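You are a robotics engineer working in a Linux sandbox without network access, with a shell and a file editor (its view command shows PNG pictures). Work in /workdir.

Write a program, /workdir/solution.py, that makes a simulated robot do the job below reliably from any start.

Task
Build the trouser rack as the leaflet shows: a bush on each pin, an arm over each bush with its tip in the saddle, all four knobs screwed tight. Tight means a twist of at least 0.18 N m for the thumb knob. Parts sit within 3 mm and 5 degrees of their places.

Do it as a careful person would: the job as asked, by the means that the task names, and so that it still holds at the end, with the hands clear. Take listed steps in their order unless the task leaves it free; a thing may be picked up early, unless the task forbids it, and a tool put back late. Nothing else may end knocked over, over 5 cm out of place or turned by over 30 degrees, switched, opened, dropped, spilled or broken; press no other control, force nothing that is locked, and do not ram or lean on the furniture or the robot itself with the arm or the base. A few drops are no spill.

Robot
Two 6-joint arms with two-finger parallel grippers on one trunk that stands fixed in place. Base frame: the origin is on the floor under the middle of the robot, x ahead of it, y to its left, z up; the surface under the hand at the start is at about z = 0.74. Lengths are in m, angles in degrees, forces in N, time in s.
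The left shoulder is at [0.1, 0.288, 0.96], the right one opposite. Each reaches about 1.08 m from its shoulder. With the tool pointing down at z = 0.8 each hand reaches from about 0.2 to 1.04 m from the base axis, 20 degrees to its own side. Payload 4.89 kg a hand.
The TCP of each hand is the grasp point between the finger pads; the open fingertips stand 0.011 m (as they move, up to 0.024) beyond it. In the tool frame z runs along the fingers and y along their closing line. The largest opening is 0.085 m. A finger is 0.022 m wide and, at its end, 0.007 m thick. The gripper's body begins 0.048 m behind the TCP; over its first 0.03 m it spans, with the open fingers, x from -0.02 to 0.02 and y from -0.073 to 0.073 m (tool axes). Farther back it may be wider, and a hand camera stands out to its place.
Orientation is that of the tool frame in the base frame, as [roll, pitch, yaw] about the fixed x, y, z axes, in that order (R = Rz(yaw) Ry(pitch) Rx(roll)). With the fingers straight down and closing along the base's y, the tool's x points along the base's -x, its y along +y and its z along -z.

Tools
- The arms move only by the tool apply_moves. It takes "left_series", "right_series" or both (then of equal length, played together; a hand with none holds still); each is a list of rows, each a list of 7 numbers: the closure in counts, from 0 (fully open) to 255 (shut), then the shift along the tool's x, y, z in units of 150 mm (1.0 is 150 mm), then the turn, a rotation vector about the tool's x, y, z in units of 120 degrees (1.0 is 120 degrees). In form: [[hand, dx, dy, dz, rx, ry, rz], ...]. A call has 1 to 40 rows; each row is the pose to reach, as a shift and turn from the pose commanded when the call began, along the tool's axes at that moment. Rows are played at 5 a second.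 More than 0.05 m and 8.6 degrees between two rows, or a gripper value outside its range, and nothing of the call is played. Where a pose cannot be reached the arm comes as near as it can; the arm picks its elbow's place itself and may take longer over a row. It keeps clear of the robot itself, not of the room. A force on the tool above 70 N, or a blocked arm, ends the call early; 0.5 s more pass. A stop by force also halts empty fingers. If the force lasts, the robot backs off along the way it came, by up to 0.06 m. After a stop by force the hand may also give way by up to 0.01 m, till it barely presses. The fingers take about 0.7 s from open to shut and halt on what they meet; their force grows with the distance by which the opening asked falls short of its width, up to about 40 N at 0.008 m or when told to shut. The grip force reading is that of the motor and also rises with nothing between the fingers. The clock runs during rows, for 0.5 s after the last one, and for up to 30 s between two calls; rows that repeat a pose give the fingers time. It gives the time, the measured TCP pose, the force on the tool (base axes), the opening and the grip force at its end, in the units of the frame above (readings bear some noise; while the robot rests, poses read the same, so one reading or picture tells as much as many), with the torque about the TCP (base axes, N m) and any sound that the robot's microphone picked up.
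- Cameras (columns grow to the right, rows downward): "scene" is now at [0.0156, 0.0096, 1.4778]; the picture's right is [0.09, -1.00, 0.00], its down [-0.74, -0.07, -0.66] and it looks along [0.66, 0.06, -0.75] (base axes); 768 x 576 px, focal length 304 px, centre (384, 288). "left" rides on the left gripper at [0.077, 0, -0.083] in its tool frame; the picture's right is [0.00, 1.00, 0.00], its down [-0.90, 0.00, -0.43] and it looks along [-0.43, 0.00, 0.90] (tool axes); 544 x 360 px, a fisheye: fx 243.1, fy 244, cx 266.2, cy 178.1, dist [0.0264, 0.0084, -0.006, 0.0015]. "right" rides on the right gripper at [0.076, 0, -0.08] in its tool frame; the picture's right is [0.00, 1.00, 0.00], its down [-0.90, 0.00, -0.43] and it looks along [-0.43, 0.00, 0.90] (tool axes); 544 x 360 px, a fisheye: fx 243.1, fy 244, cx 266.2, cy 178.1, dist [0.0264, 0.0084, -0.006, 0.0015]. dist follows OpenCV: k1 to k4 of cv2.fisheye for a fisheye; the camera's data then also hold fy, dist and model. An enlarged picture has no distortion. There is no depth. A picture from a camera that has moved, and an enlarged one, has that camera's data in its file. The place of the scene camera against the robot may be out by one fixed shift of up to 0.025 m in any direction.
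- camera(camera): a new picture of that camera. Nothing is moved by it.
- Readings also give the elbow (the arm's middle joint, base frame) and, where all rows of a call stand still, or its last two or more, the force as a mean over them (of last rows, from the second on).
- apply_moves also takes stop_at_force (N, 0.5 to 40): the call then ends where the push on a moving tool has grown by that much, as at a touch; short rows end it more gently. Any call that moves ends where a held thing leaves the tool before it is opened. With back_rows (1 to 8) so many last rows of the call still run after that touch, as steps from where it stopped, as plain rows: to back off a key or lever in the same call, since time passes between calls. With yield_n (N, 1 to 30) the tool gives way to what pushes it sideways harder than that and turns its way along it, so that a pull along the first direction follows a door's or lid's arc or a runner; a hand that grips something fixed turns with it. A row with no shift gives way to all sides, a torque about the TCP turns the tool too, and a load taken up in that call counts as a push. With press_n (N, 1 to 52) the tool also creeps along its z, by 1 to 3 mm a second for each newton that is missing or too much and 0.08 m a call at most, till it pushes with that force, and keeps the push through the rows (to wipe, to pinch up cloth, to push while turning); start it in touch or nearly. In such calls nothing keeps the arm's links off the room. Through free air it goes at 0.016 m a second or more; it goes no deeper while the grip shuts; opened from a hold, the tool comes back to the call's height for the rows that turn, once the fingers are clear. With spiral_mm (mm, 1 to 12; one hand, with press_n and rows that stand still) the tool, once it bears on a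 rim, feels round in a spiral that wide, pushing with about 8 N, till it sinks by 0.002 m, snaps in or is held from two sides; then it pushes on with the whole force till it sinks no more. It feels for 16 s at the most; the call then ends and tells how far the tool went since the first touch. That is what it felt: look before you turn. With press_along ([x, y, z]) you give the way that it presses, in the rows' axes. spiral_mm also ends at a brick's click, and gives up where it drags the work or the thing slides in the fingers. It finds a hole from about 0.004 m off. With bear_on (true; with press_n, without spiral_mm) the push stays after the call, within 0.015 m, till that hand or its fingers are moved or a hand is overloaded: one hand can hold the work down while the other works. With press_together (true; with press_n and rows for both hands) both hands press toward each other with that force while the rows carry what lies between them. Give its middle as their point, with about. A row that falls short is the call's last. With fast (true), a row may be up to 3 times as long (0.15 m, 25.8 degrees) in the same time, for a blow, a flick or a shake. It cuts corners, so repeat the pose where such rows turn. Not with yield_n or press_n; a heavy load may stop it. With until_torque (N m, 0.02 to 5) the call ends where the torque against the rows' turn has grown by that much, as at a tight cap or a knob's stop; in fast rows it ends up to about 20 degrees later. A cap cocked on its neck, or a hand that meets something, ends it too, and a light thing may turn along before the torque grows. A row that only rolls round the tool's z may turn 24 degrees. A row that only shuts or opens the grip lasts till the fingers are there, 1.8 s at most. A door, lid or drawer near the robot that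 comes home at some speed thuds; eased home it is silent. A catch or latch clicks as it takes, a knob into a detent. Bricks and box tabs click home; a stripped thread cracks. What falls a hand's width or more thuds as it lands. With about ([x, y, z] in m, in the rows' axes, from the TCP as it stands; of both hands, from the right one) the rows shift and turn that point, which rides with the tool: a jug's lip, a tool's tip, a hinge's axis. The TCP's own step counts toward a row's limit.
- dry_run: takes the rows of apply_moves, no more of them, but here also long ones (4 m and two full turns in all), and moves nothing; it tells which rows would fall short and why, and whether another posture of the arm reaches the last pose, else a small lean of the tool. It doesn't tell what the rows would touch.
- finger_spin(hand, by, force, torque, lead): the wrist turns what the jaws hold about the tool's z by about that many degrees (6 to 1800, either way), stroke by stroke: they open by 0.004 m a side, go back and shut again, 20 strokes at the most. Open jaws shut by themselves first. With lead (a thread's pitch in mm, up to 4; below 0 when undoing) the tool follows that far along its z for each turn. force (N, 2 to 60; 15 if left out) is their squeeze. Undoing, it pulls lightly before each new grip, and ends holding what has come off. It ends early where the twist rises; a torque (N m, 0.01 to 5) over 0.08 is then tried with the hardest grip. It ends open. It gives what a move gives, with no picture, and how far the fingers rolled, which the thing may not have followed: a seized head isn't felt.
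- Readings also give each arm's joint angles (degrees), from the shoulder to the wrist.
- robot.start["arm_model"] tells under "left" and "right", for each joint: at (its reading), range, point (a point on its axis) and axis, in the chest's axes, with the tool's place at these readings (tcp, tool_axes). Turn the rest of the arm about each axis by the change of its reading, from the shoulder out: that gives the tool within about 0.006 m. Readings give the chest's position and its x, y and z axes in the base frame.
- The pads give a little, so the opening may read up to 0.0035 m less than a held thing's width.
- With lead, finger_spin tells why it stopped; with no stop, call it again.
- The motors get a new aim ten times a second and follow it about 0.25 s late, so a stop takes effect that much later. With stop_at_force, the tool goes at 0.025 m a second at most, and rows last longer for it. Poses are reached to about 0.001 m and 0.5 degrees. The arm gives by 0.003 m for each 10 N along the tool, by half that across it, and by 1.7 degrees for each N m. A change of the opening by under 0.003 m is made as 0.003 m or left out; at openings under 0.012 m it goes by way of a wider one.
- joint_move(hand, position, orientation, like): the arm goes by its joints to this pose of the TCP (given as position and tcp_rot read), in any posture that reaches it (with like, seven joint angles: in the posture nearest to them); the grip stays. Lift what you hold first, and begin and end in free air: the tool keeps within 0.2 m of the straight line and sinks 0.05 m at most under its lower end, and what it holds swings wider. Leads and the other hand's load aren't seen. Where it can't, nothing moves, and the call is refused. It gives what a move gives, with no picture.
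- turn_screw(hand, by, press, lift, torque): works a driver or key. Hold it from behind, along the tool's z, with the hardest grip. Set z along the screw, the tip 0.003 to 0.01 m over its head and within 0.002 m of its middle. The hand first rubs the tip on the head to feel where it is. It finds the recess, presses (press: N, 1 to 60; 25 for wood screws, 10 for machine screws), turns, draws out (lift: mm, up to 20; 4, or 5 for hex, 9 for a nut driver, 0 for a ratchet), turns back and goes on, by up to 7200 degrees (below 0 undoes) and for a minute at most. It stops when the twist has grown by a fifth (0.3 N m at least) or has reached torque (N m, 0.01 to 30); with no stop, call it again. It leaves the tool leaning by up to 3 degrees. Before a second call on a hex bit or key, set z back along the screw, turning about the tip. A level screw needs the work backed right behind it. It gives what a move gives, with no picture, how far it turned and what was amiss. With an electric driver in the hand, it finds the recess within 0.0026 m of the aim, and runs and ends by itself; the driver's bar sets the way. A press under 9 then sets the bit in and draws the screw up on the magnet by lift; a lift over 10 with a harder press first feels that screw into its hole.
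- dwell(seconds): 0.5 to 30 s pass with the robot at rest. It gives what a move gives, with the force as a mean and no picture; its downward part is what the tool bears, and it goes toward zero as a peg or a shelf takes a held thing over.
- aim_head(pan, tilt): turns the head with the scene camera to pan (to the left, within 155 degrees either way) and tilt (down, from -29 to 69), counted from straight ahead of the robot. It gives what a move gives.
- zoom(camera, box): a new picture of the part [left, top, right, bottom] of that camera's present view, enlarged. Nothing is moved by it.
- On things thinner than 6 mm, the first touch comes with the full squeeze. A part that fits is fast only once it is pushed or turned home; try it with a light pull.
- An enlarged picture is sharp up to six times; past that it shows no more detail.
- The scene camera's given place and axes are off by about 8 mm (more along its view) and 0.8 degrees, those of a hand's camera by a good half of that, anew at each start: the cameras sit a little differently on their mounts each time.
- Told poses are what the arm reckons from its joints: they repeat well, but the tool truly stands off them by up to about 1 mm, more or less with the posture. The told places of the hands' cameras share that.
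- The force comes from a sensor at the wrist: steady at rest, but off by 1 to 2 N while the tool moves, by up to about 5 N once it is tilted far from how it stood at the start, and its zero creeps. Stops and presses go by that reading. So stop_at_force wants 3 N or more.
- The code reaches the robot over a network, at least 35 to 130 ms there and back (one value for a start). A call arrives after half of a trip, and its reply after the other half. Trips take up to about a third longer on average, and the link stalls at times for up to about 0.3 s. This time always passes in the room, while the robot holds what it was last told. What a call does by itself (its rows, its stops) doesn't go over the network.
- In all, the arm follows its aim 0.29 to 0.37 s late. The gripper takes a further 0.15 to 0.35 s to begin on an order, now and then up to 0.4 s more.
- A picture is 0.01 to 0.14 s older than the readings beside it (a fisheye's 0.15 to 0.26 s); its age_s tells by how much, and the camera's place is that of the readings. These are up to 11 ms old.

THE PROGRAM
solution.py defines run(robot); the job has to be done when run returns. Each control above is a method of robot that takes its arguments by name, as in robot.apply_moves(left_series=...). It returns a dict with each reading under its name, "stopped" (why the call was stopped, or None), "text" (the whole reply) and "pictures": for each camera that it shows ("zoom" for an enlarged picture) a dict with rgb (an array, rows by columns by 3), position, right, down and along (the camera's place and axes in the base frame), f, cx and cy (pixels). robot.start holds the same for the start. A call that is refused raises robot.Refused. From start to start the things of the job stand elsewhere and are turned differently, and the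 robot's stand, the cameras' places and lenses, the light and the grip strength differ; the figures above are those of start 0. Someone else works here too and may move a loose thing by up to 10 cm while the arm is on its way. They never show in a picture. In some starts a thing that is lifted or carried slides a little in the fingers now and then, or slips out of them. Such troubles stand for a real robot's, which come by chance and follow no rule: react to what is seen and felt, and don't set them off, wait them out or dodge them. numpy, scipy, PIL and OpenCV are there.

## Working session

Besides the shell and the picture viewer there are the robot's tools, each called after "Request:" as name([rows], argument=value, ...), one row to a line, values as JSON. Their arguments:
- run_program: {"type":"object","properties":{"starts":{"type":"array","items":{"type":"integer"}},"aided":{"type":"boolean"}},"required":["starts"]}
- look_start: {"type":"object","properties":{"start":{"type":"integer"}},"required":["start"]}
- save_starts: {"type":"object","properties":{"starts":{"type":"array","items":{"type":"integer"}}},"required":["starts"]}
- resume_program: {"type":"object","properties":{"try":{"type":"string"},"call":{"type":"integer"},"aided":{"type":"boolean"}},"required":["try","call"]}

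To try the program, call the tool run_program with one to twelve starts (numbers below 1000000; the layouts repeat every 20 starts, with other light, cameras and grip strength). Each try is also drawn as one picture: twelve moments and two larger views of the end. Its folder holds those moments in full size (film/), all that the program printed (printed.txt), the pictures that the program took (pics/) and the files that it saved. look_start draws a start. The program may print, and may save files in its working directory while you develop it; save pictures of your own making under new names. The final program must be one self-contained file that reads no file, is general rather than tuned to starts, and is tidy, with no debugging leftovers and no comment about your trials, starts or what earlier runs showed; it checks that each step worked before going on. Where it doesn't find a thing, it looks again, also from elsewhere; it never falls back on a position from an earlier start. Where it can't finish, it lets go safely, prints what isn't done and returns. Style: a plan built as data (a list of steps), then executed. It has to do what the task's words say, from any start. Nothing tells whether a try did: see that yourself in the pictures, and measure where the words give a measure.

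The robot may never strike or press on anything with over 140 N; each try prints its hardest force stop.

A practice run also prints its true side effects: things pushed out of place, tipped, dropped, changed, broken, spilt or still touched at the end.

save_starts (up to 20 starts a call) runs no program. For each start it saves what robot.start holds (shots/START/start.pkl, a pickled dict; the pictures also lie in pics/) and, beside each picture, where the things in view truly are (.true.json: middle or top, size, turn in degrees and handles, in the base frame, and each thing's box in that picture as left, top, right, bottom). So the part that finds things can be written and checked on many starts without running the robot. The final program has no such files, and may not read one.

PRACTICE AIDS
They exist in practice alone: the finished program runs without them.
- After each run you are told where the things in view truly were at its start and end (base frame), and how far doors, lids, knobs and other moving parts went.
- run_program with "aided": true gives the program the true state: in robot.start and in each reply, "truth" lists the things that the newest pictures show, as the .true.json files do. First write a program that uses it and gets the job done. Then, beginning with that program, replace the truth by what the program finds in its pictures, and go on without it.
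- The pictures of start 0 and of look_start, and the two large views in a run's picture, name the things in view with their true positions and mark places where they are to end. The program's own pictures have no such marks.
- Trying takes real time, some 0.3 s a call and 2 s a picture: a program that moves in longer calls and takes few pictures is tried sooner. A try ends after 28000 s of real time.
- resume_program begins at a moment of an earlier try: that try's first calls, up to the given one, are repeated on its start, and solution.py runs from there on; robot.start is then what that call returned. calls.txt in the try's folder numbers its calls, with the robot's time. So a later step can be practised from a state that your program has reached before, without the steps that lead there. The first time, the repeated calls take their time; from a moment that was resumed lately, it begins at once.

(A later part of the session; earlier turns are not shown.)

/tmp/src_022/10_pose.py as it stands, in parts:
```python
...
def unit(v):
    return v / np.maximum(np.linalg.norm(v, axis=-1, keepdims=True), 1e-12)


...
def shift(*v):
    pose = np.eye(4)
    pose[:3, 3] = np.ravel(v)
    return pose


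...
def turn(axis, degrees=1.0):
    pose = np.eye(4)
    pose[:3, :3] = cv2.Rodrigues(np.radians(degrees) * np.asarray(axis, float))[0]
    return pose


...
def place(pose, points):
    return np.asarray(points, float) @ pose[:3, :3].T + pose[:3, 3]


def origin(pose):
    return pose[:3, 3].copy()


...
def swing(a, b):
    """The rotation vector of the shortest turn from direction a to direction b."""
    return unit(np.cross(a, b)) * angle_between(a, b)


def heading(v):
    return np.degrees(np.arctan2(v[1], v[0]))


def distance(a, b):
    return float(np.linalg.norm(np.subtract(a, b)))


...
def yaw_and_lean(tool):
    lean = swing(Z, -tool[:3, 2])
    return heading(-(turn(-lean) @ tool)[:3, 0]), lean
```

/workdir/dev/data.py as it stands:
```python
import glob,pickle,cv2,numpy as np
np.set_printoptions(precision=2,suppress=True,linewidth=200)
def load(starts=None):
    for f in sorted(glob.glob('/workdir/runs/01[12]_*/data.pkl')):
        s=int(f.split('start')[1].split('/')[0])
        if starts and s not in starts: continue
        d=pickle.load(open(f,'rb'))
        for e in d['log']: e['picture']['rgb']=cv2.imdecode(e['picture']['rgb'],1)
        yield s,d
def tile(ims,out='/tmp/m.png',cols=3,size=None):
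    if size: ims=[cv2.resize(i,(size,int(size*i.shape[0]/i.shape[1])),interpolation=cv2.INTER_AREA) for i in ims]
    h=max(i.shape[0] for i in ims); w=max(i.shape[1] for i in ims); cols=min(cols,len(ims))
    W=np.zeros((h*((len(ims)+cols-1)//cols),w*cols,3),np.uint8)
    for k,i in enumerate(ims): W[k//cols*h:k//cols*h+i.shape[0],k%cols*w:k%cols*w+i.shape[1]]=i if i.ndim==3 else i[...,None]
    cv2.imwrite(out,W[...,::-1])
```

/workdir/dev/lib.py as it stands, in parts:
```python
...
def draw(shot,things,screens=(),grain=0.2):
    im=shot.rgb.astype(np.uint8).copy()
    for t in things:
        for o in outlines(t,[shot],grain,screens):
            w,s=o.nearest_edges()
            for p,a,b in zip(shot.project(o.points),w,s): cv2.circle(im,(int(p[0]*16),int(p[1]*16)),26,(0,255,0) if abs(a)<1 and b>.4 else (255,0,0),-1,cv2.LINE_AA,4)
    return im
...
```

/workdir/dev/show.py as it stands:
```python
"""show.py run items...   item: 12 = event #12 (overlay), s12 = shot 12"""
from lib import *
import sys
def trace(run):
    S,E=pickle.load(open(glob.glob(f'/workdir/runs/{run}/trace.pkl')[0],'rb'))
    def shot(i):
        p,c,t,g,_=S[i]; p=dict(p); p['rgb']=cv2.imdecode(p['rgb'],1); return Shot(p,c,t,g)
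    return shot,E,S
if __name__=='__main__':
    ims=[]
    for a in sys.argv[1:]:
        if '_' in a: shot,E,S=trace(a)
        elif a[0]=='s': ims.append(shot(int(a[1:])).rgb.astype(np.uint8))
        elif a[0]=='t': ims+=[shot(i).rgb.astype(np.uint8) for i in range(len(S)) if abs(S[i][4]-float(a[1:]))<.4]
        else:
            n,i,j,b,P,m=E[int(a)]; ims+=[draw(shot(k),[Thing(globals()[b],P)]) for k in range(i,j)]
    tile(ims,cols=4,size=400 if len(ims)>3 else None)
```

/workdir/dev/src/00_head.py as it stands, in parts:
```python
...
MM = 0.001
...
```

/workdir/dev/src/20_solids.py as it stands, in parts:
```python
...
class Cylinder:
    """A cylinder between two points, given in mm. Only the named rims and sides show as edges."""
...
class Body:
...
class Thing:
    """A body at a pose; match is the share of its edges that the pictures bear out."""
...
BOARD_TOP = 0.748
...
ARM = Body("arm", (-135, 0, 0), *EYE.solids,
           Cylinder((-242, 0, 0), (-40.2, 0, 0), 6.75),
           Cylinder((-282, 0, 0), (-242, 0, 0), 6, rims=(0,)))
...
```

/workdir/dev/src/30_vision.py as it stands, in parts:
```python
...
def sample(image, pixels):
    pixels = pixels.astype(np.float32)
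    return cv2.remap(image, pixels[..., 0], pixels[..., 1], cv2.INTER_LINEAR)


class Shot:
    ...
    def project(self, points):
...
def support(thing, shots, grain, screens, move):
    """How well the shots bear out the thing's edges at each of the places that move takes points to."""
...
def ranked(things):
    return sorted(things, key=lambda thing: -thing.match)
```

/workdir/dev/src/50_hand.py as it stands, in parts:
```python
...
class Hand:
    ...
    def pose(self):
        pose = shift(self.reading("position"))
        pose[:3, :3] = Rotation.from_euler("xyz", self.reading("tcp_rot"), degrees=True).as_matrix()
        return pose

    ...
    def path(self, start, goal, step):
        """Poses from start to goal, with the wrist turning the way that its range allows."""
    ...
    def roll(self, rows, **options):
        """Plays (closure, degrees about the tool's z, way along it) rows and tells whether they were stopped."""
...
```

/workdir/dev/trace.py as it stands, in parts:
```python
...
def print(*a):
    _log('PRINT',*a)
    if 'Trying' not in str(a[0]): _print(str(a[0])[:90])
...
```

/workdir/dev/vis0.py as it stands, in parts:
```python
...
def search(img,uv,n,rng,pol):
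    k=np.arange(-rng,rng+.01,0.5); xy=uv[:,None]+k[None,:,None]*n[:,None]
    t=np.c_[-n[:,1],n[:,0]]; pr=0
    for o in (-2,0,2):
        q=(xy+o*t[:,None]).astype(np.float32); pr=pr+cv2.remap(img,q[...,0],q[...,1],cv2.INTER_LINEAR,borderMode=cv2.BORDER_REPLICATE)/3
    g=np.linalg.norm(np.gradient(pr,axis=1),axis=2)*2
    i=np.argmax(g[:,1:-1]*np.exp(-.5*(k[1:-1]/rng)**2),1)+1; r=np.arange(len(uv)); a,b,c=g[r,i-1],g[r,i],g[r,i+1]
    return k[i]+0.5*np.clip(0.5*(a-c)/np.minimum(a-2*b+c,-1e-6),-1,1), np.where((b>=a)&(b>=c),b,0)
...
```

```bash
cd /workdir/dev; cat lib.py; python3 show.py 027_start116 s147 s148 027_start110 s120 s121 027_start117 s120 s121 s125 s126
```

```text
import os; os.environ['OMP_NUM_THREADS']=os.environ['OPENBLAS_NUM_THREADS']='1'
from data import *
import time
for _f in sorted(glob.glob('/workdir/dev/src/*.py')): exec(compile(open(_f).read(),_f,'exec'))
def draw(shot,things,screens=(),grain=0.2):
    im=shot.rgb.astype(np.uint8).copy()
    for t in things:
        for o in outlines(t,[shot],grain,screens):
            w,s=o.nearest_edges()
            for p,a,b in zip(shot.project(o.points),w,s): cv2.circle(im,(int(p[0]*16),int(p[1]*16)),26,(0,255,0) if abs(a)<1 and b>.4 else (255,0,0),-1,cv2.LINE_AA,4)
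    return im
def six(T): return np.r_[origin(T)*1000,Rotation.from_matrix(T[:3,:3]).as_rotvec(degrees=True)]
def mk(e,mount=None):
    if e['tool'] is None: return Shot(e['picture'],told_pose(e['picture']))
    return Shot(e['picture'],e['tool']@mount,e['tool'],e['gap'])
M0=shift(0.0768,0,-0.0833); M0[:3,:3]=Rotation.from_matrix(np.array([[0,1,0],[-0.9026,0,-0.4305],[-0.4305,0,0.9026]]).T).as_matrix()
def true_frame(d):
    fr=[t for t in d['things'] if t['name']=='rack frame'][0]; return shift(*fr['centre'][:2],0.748)@turn(Z,fr['yaw']+90)
def dm(M): return np.r_[(origin(M)-origin(M0))*1000,six(M@inverse(M0))[3:]]
```

View /tmp/m.png

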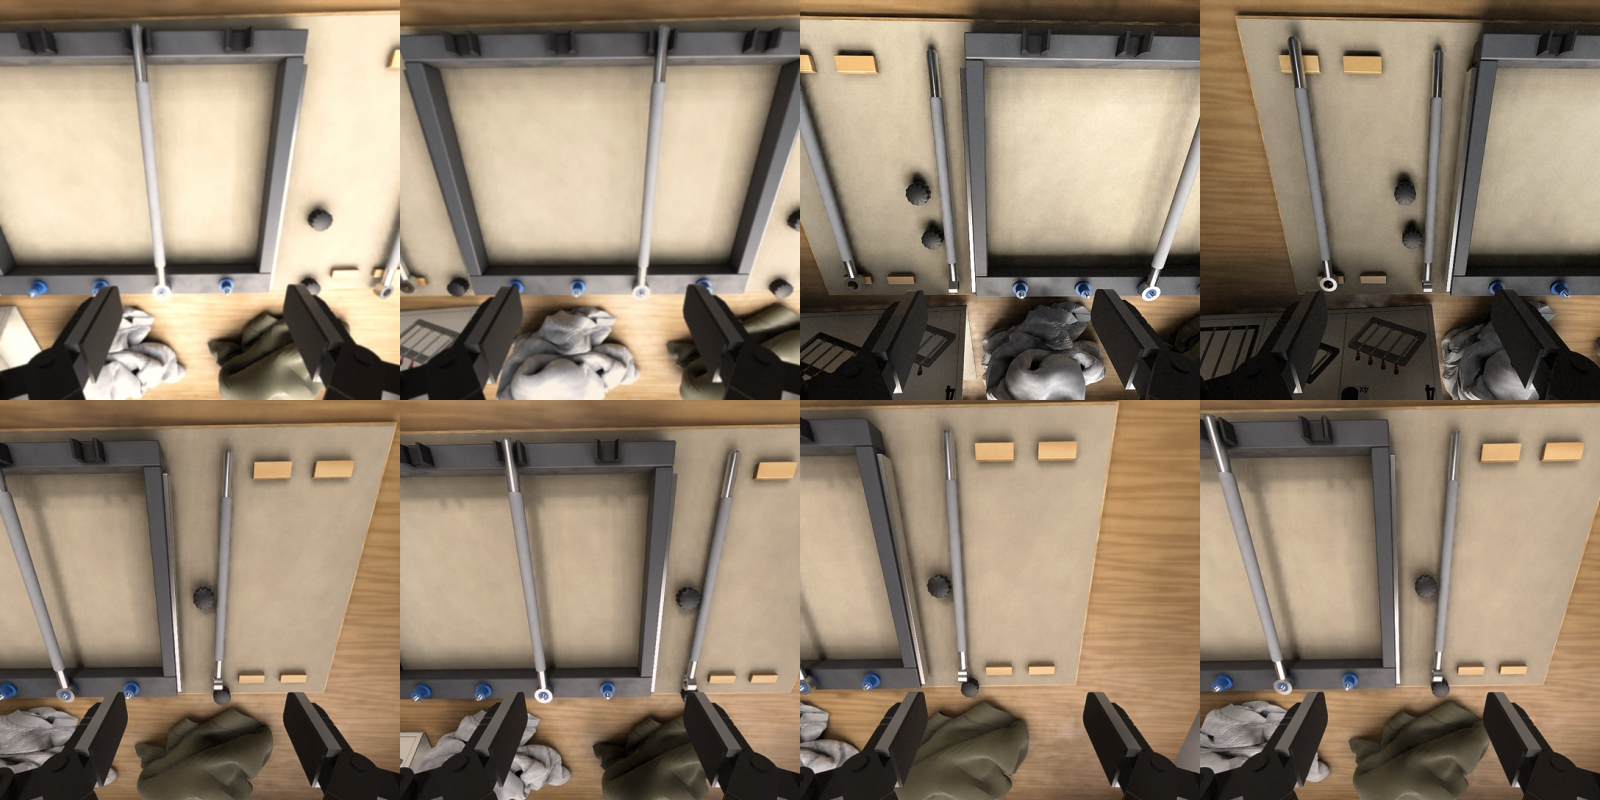

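```bash
cd /workdir/dev; cp -r src /workdir/dev/src_027
grep -h "examine.*arm" ../runs/022_*/log.txt ../runs/027_*/log.txt | awk '{for(i=1;i<=NF;i++) if($i=="hd") print int(($(i+1)+200)/20)*20-200}' | sort -n | uniq -c
cat > t_sleeve.py <<'E'
from show import *
import re
SLEEVE = Body("sleeve", (0, 0, 0), Cylinder((-101, 0, 0), (101, 0, 0), 6.75, rims=()))

def peaks(scores, count):
    """The indices of the highest local maxima."""
    tops = np.argwhere(scores == maximum_filter(scores, 5))
    return tops[np.argsort(-scores[tuple(tops.T)])[:count]]
from scipy.ndimage import maximum_filter
def bars(level, shot):
    ways = np.arange(-60, 61, 1.5) * MM
    ends = np.stack(np.meshgrid(ways, ways, indexing="ij"), -1)
    def skewed(points):
        share = (points - level.middle) @ level.pose[:3, 0] / 0.2 + 0.5
        return points[:, None] + (np.c_[1 - share, share] @ ends.reshape(-1, 2).T)[..., None] * level.pose[:3, 1]
    scores = support(level, [shot], 1.2, (), skewed).reshape(len(ways), -1)
    return [(scores[i, j], np.cross(*(place(level.pose, [(-0.1, ways[i], 0), (0.1, ways[j], 0)]) - shot.eye))) for i, j in peaks(scores, 10)]

def banded(line, shots):
    steps = np.arange(-100, 101) * 2 * MM
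    spine = place(line.pose, np.outer(steps, X))
    rows = []
    for shot in shots:
        across = unit(np.cross(line.pose[:3, 0], line.middle - shot.eye))
        pixels = shot.project(spine[:, None] + np.outer(np.linspace(-4.5, 4.5, 10) * MM, across))
        rows.append(np.log(sample(shot.rgb, pixels) + 15).reshape(len(steps), -1))
    rows = cv2.blur(np.hstack(rows), (1, 5))
    change = abs(rows[6:] - rows[:-6]).mean(1)
    windows = np.lib.stride_tricks.sliding_window_view(change, 102)
    ends, inside = np.sqrt(windows[:, 0] * windows[:, -1]), np.sqrt((windows[:, 6:-6] ** 2).mean(1))
    scores = ends / (ends + 3 * inside + 0.05)
    k = scores.argmax()
    return Thing(SLEEVE, line.pose @ shift((steps[k + 3] + 0.101) * X), line.match * scores[k])

def sleeves_near(guess, shots):
    level = Thing(SLEEVE, shift(*guess.middle[:2], BOARD_TOP + 0.02) @ turn(Z, heading(guess.pose[:3, 0])))
    found = []
    for (a, left), (b, right) in itertools.product(*(bars(level, shot) for shot in shots)):
        along = unit(np.cross(left, right)); along *= np.sign(along @ level.pose[:3, 0])
        middle = np.linalg.solve([left, right, along], [left @ shots[0].eye, right @ shots[1].eye, along @ level.middle])
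        if abs(middle[2] - BOARD_TOP - 0.03) < 0.035 and abs(along[2]) < 0.25:
            found.append(banded(Thing(SLEEVE, shift(middle) @ turn(swing(X, along)), min(a, b)), shots))
    return ranked(found)

def cases():
  for d in sorted(glob.glob('/workdir/runs/027_*')):
    run=d.split('/')[-1]; shot,E,S=trace(run); L=open(d+'/log.txt').read()
    for k,(n,i,j,b,P,m) in enumerate(E):
        if n!='examine' or b!='ARM': continue
        mm=re.search(r'examine #%d .*truth d\[(.*?)\]'%k,L)
        true=Thing(ARM,P).middle-np.array(mm.group(1).split(),float)*MM if mm else None
        wide=[shot(i),shot(i+1)]; T=wide[0].tool; mid=(origin(T)+origin(wide[1].tool))/2+T[:3,0]*.015
        yield run,k,wide,[shot(x) for x in range(i+2,j)],Thing(ARM,shift(mid)@turn(Z,yaw_and_lean(T)[0])@shift(-ARM.middle)),true,Thing(ARM,P,m)
if __name__=='__main__':
  np.set_printoptions(precision=0,suppress=True); ok=[]
  for run,k,wide,close,g,true,old in cases():
    t=time.time(); r=sleeves_near(g,wide); dt=time.time()-t
    if not r: print(run,k,'none'); continue
    err=lambda s:(s.middle+.006*s.pose[:3,0]-true)/MM
    e=err(r[0]) if true is not None else np.ones(3)*999
    other=[s.match for s in r if distance(s.middle,r[0].middle)>.015]
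    if np.linalg.norm(e)<8: ok.append((r[0].match,max(other+[0]),*e,dt))
    else: print(run,k,'m %.2f'%r[0].match,e,'guess',(g.middle-true)[:2]/MM if true is not None else None,'old %.2f'%old.match,[round(s.match,2) for s in r if true is not None and np.linalg.norm(err(s))<8][:1])
  ok=np.array(ok); np.set_printoptions(precision=2); print(len(ok)); print(np.percentile(ok,[0,5,50,95,100],axis=0))
E
python3 t_sleeve.py
```

```text
     51 -180
    102 -20
    132 0
     14 160
      1 180
027_start102 35 m 0.31 [-0.  2. 11.] guess [17.  1.] old 0.51 [np.float64(0.3)]
027_start102 40 m 0.32 [ -1. -60.   2.] guess [16. -0.] old 0.56 [np.float64(0.31)]
027_start110 28 m 0.32 [ -1. -11.   6.] guess [ -7. -57.] old 0.19 []
027_start110 35 m 0.39 [1. 0. 8.] guess [18.  2.] old 0.71 [np.float64(0.36)]
027_start110 39 m 0.35 [  5.   1. -10.] guess [-22.  -0.] old 0.55 []
027_start116 49 m 0.27 [ 1. -1.  8.] guess [-16.   0.] old 0.64 [np.float64(0.25)]
027_start116 61 m 0.32 [ -0. -46.   7.] guess [-1. -1.] old 0.65 [np.float64(0.31)]
027_start116 64 m 0.33 [  0. -45.   7.] guess [ 0. -0.] old 0.62 [np.float64(0.32)]
027_start116 67 m 0.32 [  1. -45.   7.] guess [ 0. -0.] old 0.63 [np.float64(0.32)]
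027_start117 39 m 0.22 [ -0. -88.  24.] guess [ -1. -80.] old 0.05 []
027_start117 44 m 0.23 [-77. -57.  30.] guess [ -2. -80.] old 0.14 []
027_start117 49 m 0.21 [ -0. -88.  24.] guess [ -2. -80.] old 0.18 []
027_start117 54 m 0.21 [ -1. -88.  26.] guess [ -2. -80.] old 0.00 []
027_start117 59 m 0.22 [  1. -92.  11.] guess [ -2. -80.] old 0.11 []
027_start117 64 m 0.22 [-79. -76.  -3.] guess [ -2. -80.] old 0.13 []
027_start117 66 m 0.32 [4. 2. 8.] guess [-29.   2.] old 0.13 [np.float64(0.32)]
027_start117 69 m 0.22 [ -1. -89.  26.] guess [ -2. -80.] old 0.13 []
027_start118 23 m 0.25 [38.  0.  2.] guess [-21.   0.] old 0.49 [np.float64(0.24)]
027_start118 32 m 0.30 [-0.  2. 11.] guess [11.  1.] old 0.55 []
027_start118 33 m 0.31 [-0.  2. 11.] guess [ 0. 26.] old 0.49 [np.float64(0.3)]
027_start118 34 m 0.30 [ 0.  1. 12.] guess [ 1. 30.] old 0.57 [np.float64(0.3)]
027_start118 35 m 0.28 [ 0.  1. 12.] guess [ 1. -1.] old 0.48 [np.float64(0.28)]
027_start118 41 m 0.30 [ 1.  1. 10.] guess [0. 2.] old 0.51 [np.float64(0.29)]
027_start118 43 m 0.30 [ 2.  0. 10.] guess [  1. -23.] old 0.50 [np.float64(0.29)]
027_start119 27 m 0.37 [-76.  -6.   8.] guess [ -0. -28.] old 0.18 [np.float64(0.33)]
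155
[[ 0.24  0.19 -2.84 -2.26 -7.91  0.1 ]
 [ 0.29  0.2  -0.99 -1.87 -0.36  0.11]
 [ 0.38  0.27  1.08 -0.38  2.34  0.12]
 [ 0.46  0.35  3.72  3.42  6.07  0.14]
 [ 0.49  0.38  4.36  3.97  7.23  0.18]]
```

```bash
cd /workdir/dev; python3 - <<'E'
s=open('t_sleeve.py').read()
a=s.index("    rows = []"); b=s.index("    k = scores.argmax()")
s=s[:a]+'''    scores = line.match
    for shot in shots:
        across = unit(np.cross(line.pose[:3, 0], line.middle - shot.eye))
        pixels = shot.project(spine[:, None] + np.outer(np.linspace(-5, 5, 10) * MM, across))
        strip = cv2.blur(np.log(sample(shot.rgb, pixels) + 15), (1, 5))
        change = abs(strip[6:] - strip[:-6]).mean((1, 2))
        windows = np.lib.stride_tricks.sliding_window_view(change, 102)
        noise = 2 * windows[:, 6:-6].mean(1) + 0.05
        scores = scores * np.sqrt(np.prod([end / (end + noise) for end in windows.T[[0, -1]]], axis=0))
'''+s[b:]
s=s.replace("line.match * scores[k]","scores[k]").replace("[round(s.match,2)","[round(float(s.match),2)").replace("min(a, b))","np.sqrt(a*b))").replace("np.linalg.norm(e)<8","np.linalg.norm(e*[1,1,.6])<8").replace("np.linalg.norm(err(s))<8","np.linalg.norm(err(s)*[1,1,.6])<8").replace(">.015]",">.02]")
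open('t_sleeve.py','w').write(s)
E
python3 t_sleeve.py
```

```text
027_start110 28 m 0.23 [ -1. -11.   6.] guess [ -7. -57.] old 0.19 [0.23]
027_start116 52 m 0.27 [  3. -47.   7.] guess [ 0. -1.] old 0.65 [0.26]
027_start116 55 m 0.27 [  2. -46.   5.] guess [-0. -0.] old 0.64 [0.26]
027_start116 58 m 0.27 [  3. -47.   6.] guess [ 0. -1.] old 0.65 [0.26]
027_start116 61 m 0.27 [ -0. -46.   7.] guess [-1. -1.] old 0.65 [0.25]
027_start116 64 m 0.28 [  0. -45.   7.] guess [ 0. -0.] old 0.62 [0.26]
027_start116 67 m 0.27 [  1. -45.   7.] guess [ 0. -0.] old 0.63 [0.24]
027_start117 39 m 0.23 [  2. -88.  24.] guess [ -1. -80.] old 0.05 []
027_start117 44 m 0.22 [  2. -88.  24.] guess [ -2. -80.] old 0.14 []
027_start117 49 m 0.23 [ -0. -88.  24.] guess [ -2. -80.] old 0.18 []
027_start117 54 m 0.22 [ -1. -88.  26.] guess [ -2. -80.] old 0.00 []
027_start117 59 m 0.22 [ -1. -88.  27.] guess [ -2. -80.] old 0.11 []
027_start117 64 m 0.22 [ -1. -88.  26.] guess [ -2. -80.] old 0.13 []
027_start117 69 m 0.22 [ -1. -89.  26.] guess [ -2. -80.] old 0.13 []
027_start118 23 m 0.15 [-2. 54. 21.] guess [-21.   0.] old 0.49 [0.14]
027_start118 31 m 0.19 [-81. -12.   0.] guess [ -2. -56.] old 0.19 [0.17]
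027_start118 38 m 0.18 [-76. -13.   1.] guess [1. 1.] old 0.49 [0.18]
027_start118 40 m 0.17 [-80.  -6. -27.] guess [  0. -23.] old 0.51 [0.17]
027_start119 40 m 0.20 [-1.  5. 13.] guess [-84.   5.] old 0.17 [0.18]
161
[[  0.18   0.13  -2.75  -2.26 -10.15   0.11]
 [  0.19   0.15  -1.53  -1.83  -0.73   0.11]
 [  0.32   0.18   0.91  -0.16   2.37   0.12]
 [  0.4    0.23   3.34   3.45   8.86   0.13]
 [  0.44   0.26   4.89   4.55  12.01   0.18]]
```

```bash
cd /workdir/dev; cat > /tmp/v.py <<'E'
import sys; sys.path.insert(0,'/workdir/dev')
from t_sleeve import *
want=[tuple(a.split(':')) for a in sys.argv[1:]]; ims=[]
for run,k,wide,close,g,true,old in cases():
    if (run[-3:],str(k)) in want:
        r=sleeves_near(g,wide); ims+=[draw(w,[r[0]],grain=.7) for w in wide]
tile(ims,cols=4,size=400)
E
python3 /tmp/v.py 110:28 118:23 118:38 119:40
```

```text
(no output)
```

View /tmp/m.png

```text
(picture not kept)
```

```bash
cd /workdir/dev; python3 - <<'E'
s=open('t_sleeve.py').read()
a=s.index("def bars("); b=s.index("def banded")
s=s[:a]+'''W=float(os.environ.get('W',.3))
def bars(level, shot):
    along, across = np.linspace(-0.1, 0.1, 41), np.arange(-75, 76) * MM
    points = np.stack(np.meshgrid(along, across, [0.0], indexing="ij"), -1)[:, :, 0]
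    red, green, blue = np.moveaxis(np.log(sample(shot.rgb, shot.project(place(level.pose, points))) + 15), -1, 0)
    grey = blue - red + W * green
    inside, edge = cv2.blur(grey, (11, 1)), cv2.blur(grey, (3, 1))
    sides = np.roll(edge, 9, 1), np.roll(edge, -9, 1)
    ridge = sum(np.tanh((inside - side) / 0.15) for side in sides) / 2
    ends = np.stack(np.meshgrid(*[np.arange(10, 141)] * 2, indexing="ij"))
    columns = np.linspace(*ends, len(along)).round().astype(int)
    scores = ridge[np.arange(len(along))[:, None, None], columns].mean(0)
    return [(max(0,scores[i, j]), np.cross(*(place(level.pose, [(-0.1, across[i+10], 0), (0.1, across[j+10], 0)]) - shot.eye))) for i, j in peaks(scores, 8)]

'''+s[b:]
s=s.replace("maximum_filter(scores, 5)","maximum_filter(scores, 15)")
open('t_sleeve.py','w').write(s)
E
for W in 0.15 0.3; do W=$W python3 t_sleeve.py | grep -v "117 [4-6][49]"; done
```

```text
027_start102 40 m 0.56 [  0. -64.   2.] guess [16. -0.] old 0.56 [0.53]
027_start116 55 m 0.46 [  2. -45.   6.] guess [-0. -0.] old 0.64 [0.45]
027_start116 61 m 0.45 [  2. -45.   7.] guess [-1. -1.] old 0.65 [0.44]
027_start117 30 m 0.52 [-1. 65.  4.] guess [18.  1.] old 0.48 [0.51]
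027_start117 39 m 0.10 [-67. -75.  18.] guess [ -1. -80.] old 0.05 []
027_start118 23 m 0.31 [ 2. 65.  1.] guess [-21.   0.] old 0.49 [0.29]
168
[[ 0.25  0.02 -2.01 -0.67  0.72  0.02]
 [ 0.3   0.04 -0.4  -0.3   1.81  0.02]
 [ 0.52  0.1   1.11  0.3   3.81  0.02]
 [ 0.69  0.21  2.76  1.68  5.89  0.02]
 [ 0.71  0.66  4.29  2.16  7.36  0.03]]
027_start102 40 m 0.59 [ -0. -63.   4.] guess [16. -0.] old 0.56 [0.55]
027_start110 35 m 0.68 [  1. -63.   6.] guess [18.  2.] old 0.71 [0.68]
027_start117 30 m 0.54 [-1. 65.  6.] guess [18.  1.] old 0.48 [0.52]
027_start117 39 m 0.12 [-63. -72.  32.] guess [ -1. -80.] old 0.05 []
027_start118 23 m 0.34 [ 2. 65.  3.] guess [-21.   0.] old 0.49 [0.32]
169
[[ 0.28  0.03 -1.69 -0.78  1.44  0.02]
 [ 0.31  0.04 -0.72 -0.3   2.47  0.02]
 [ 0.53  0.13  0.99  0.4   4.57  0.02]
 [ 0.71  0.26  3.83  1.87  6.52  0.02]
 [ 0.71  0.48  5.85  2.41  8.34  0.03]]
```

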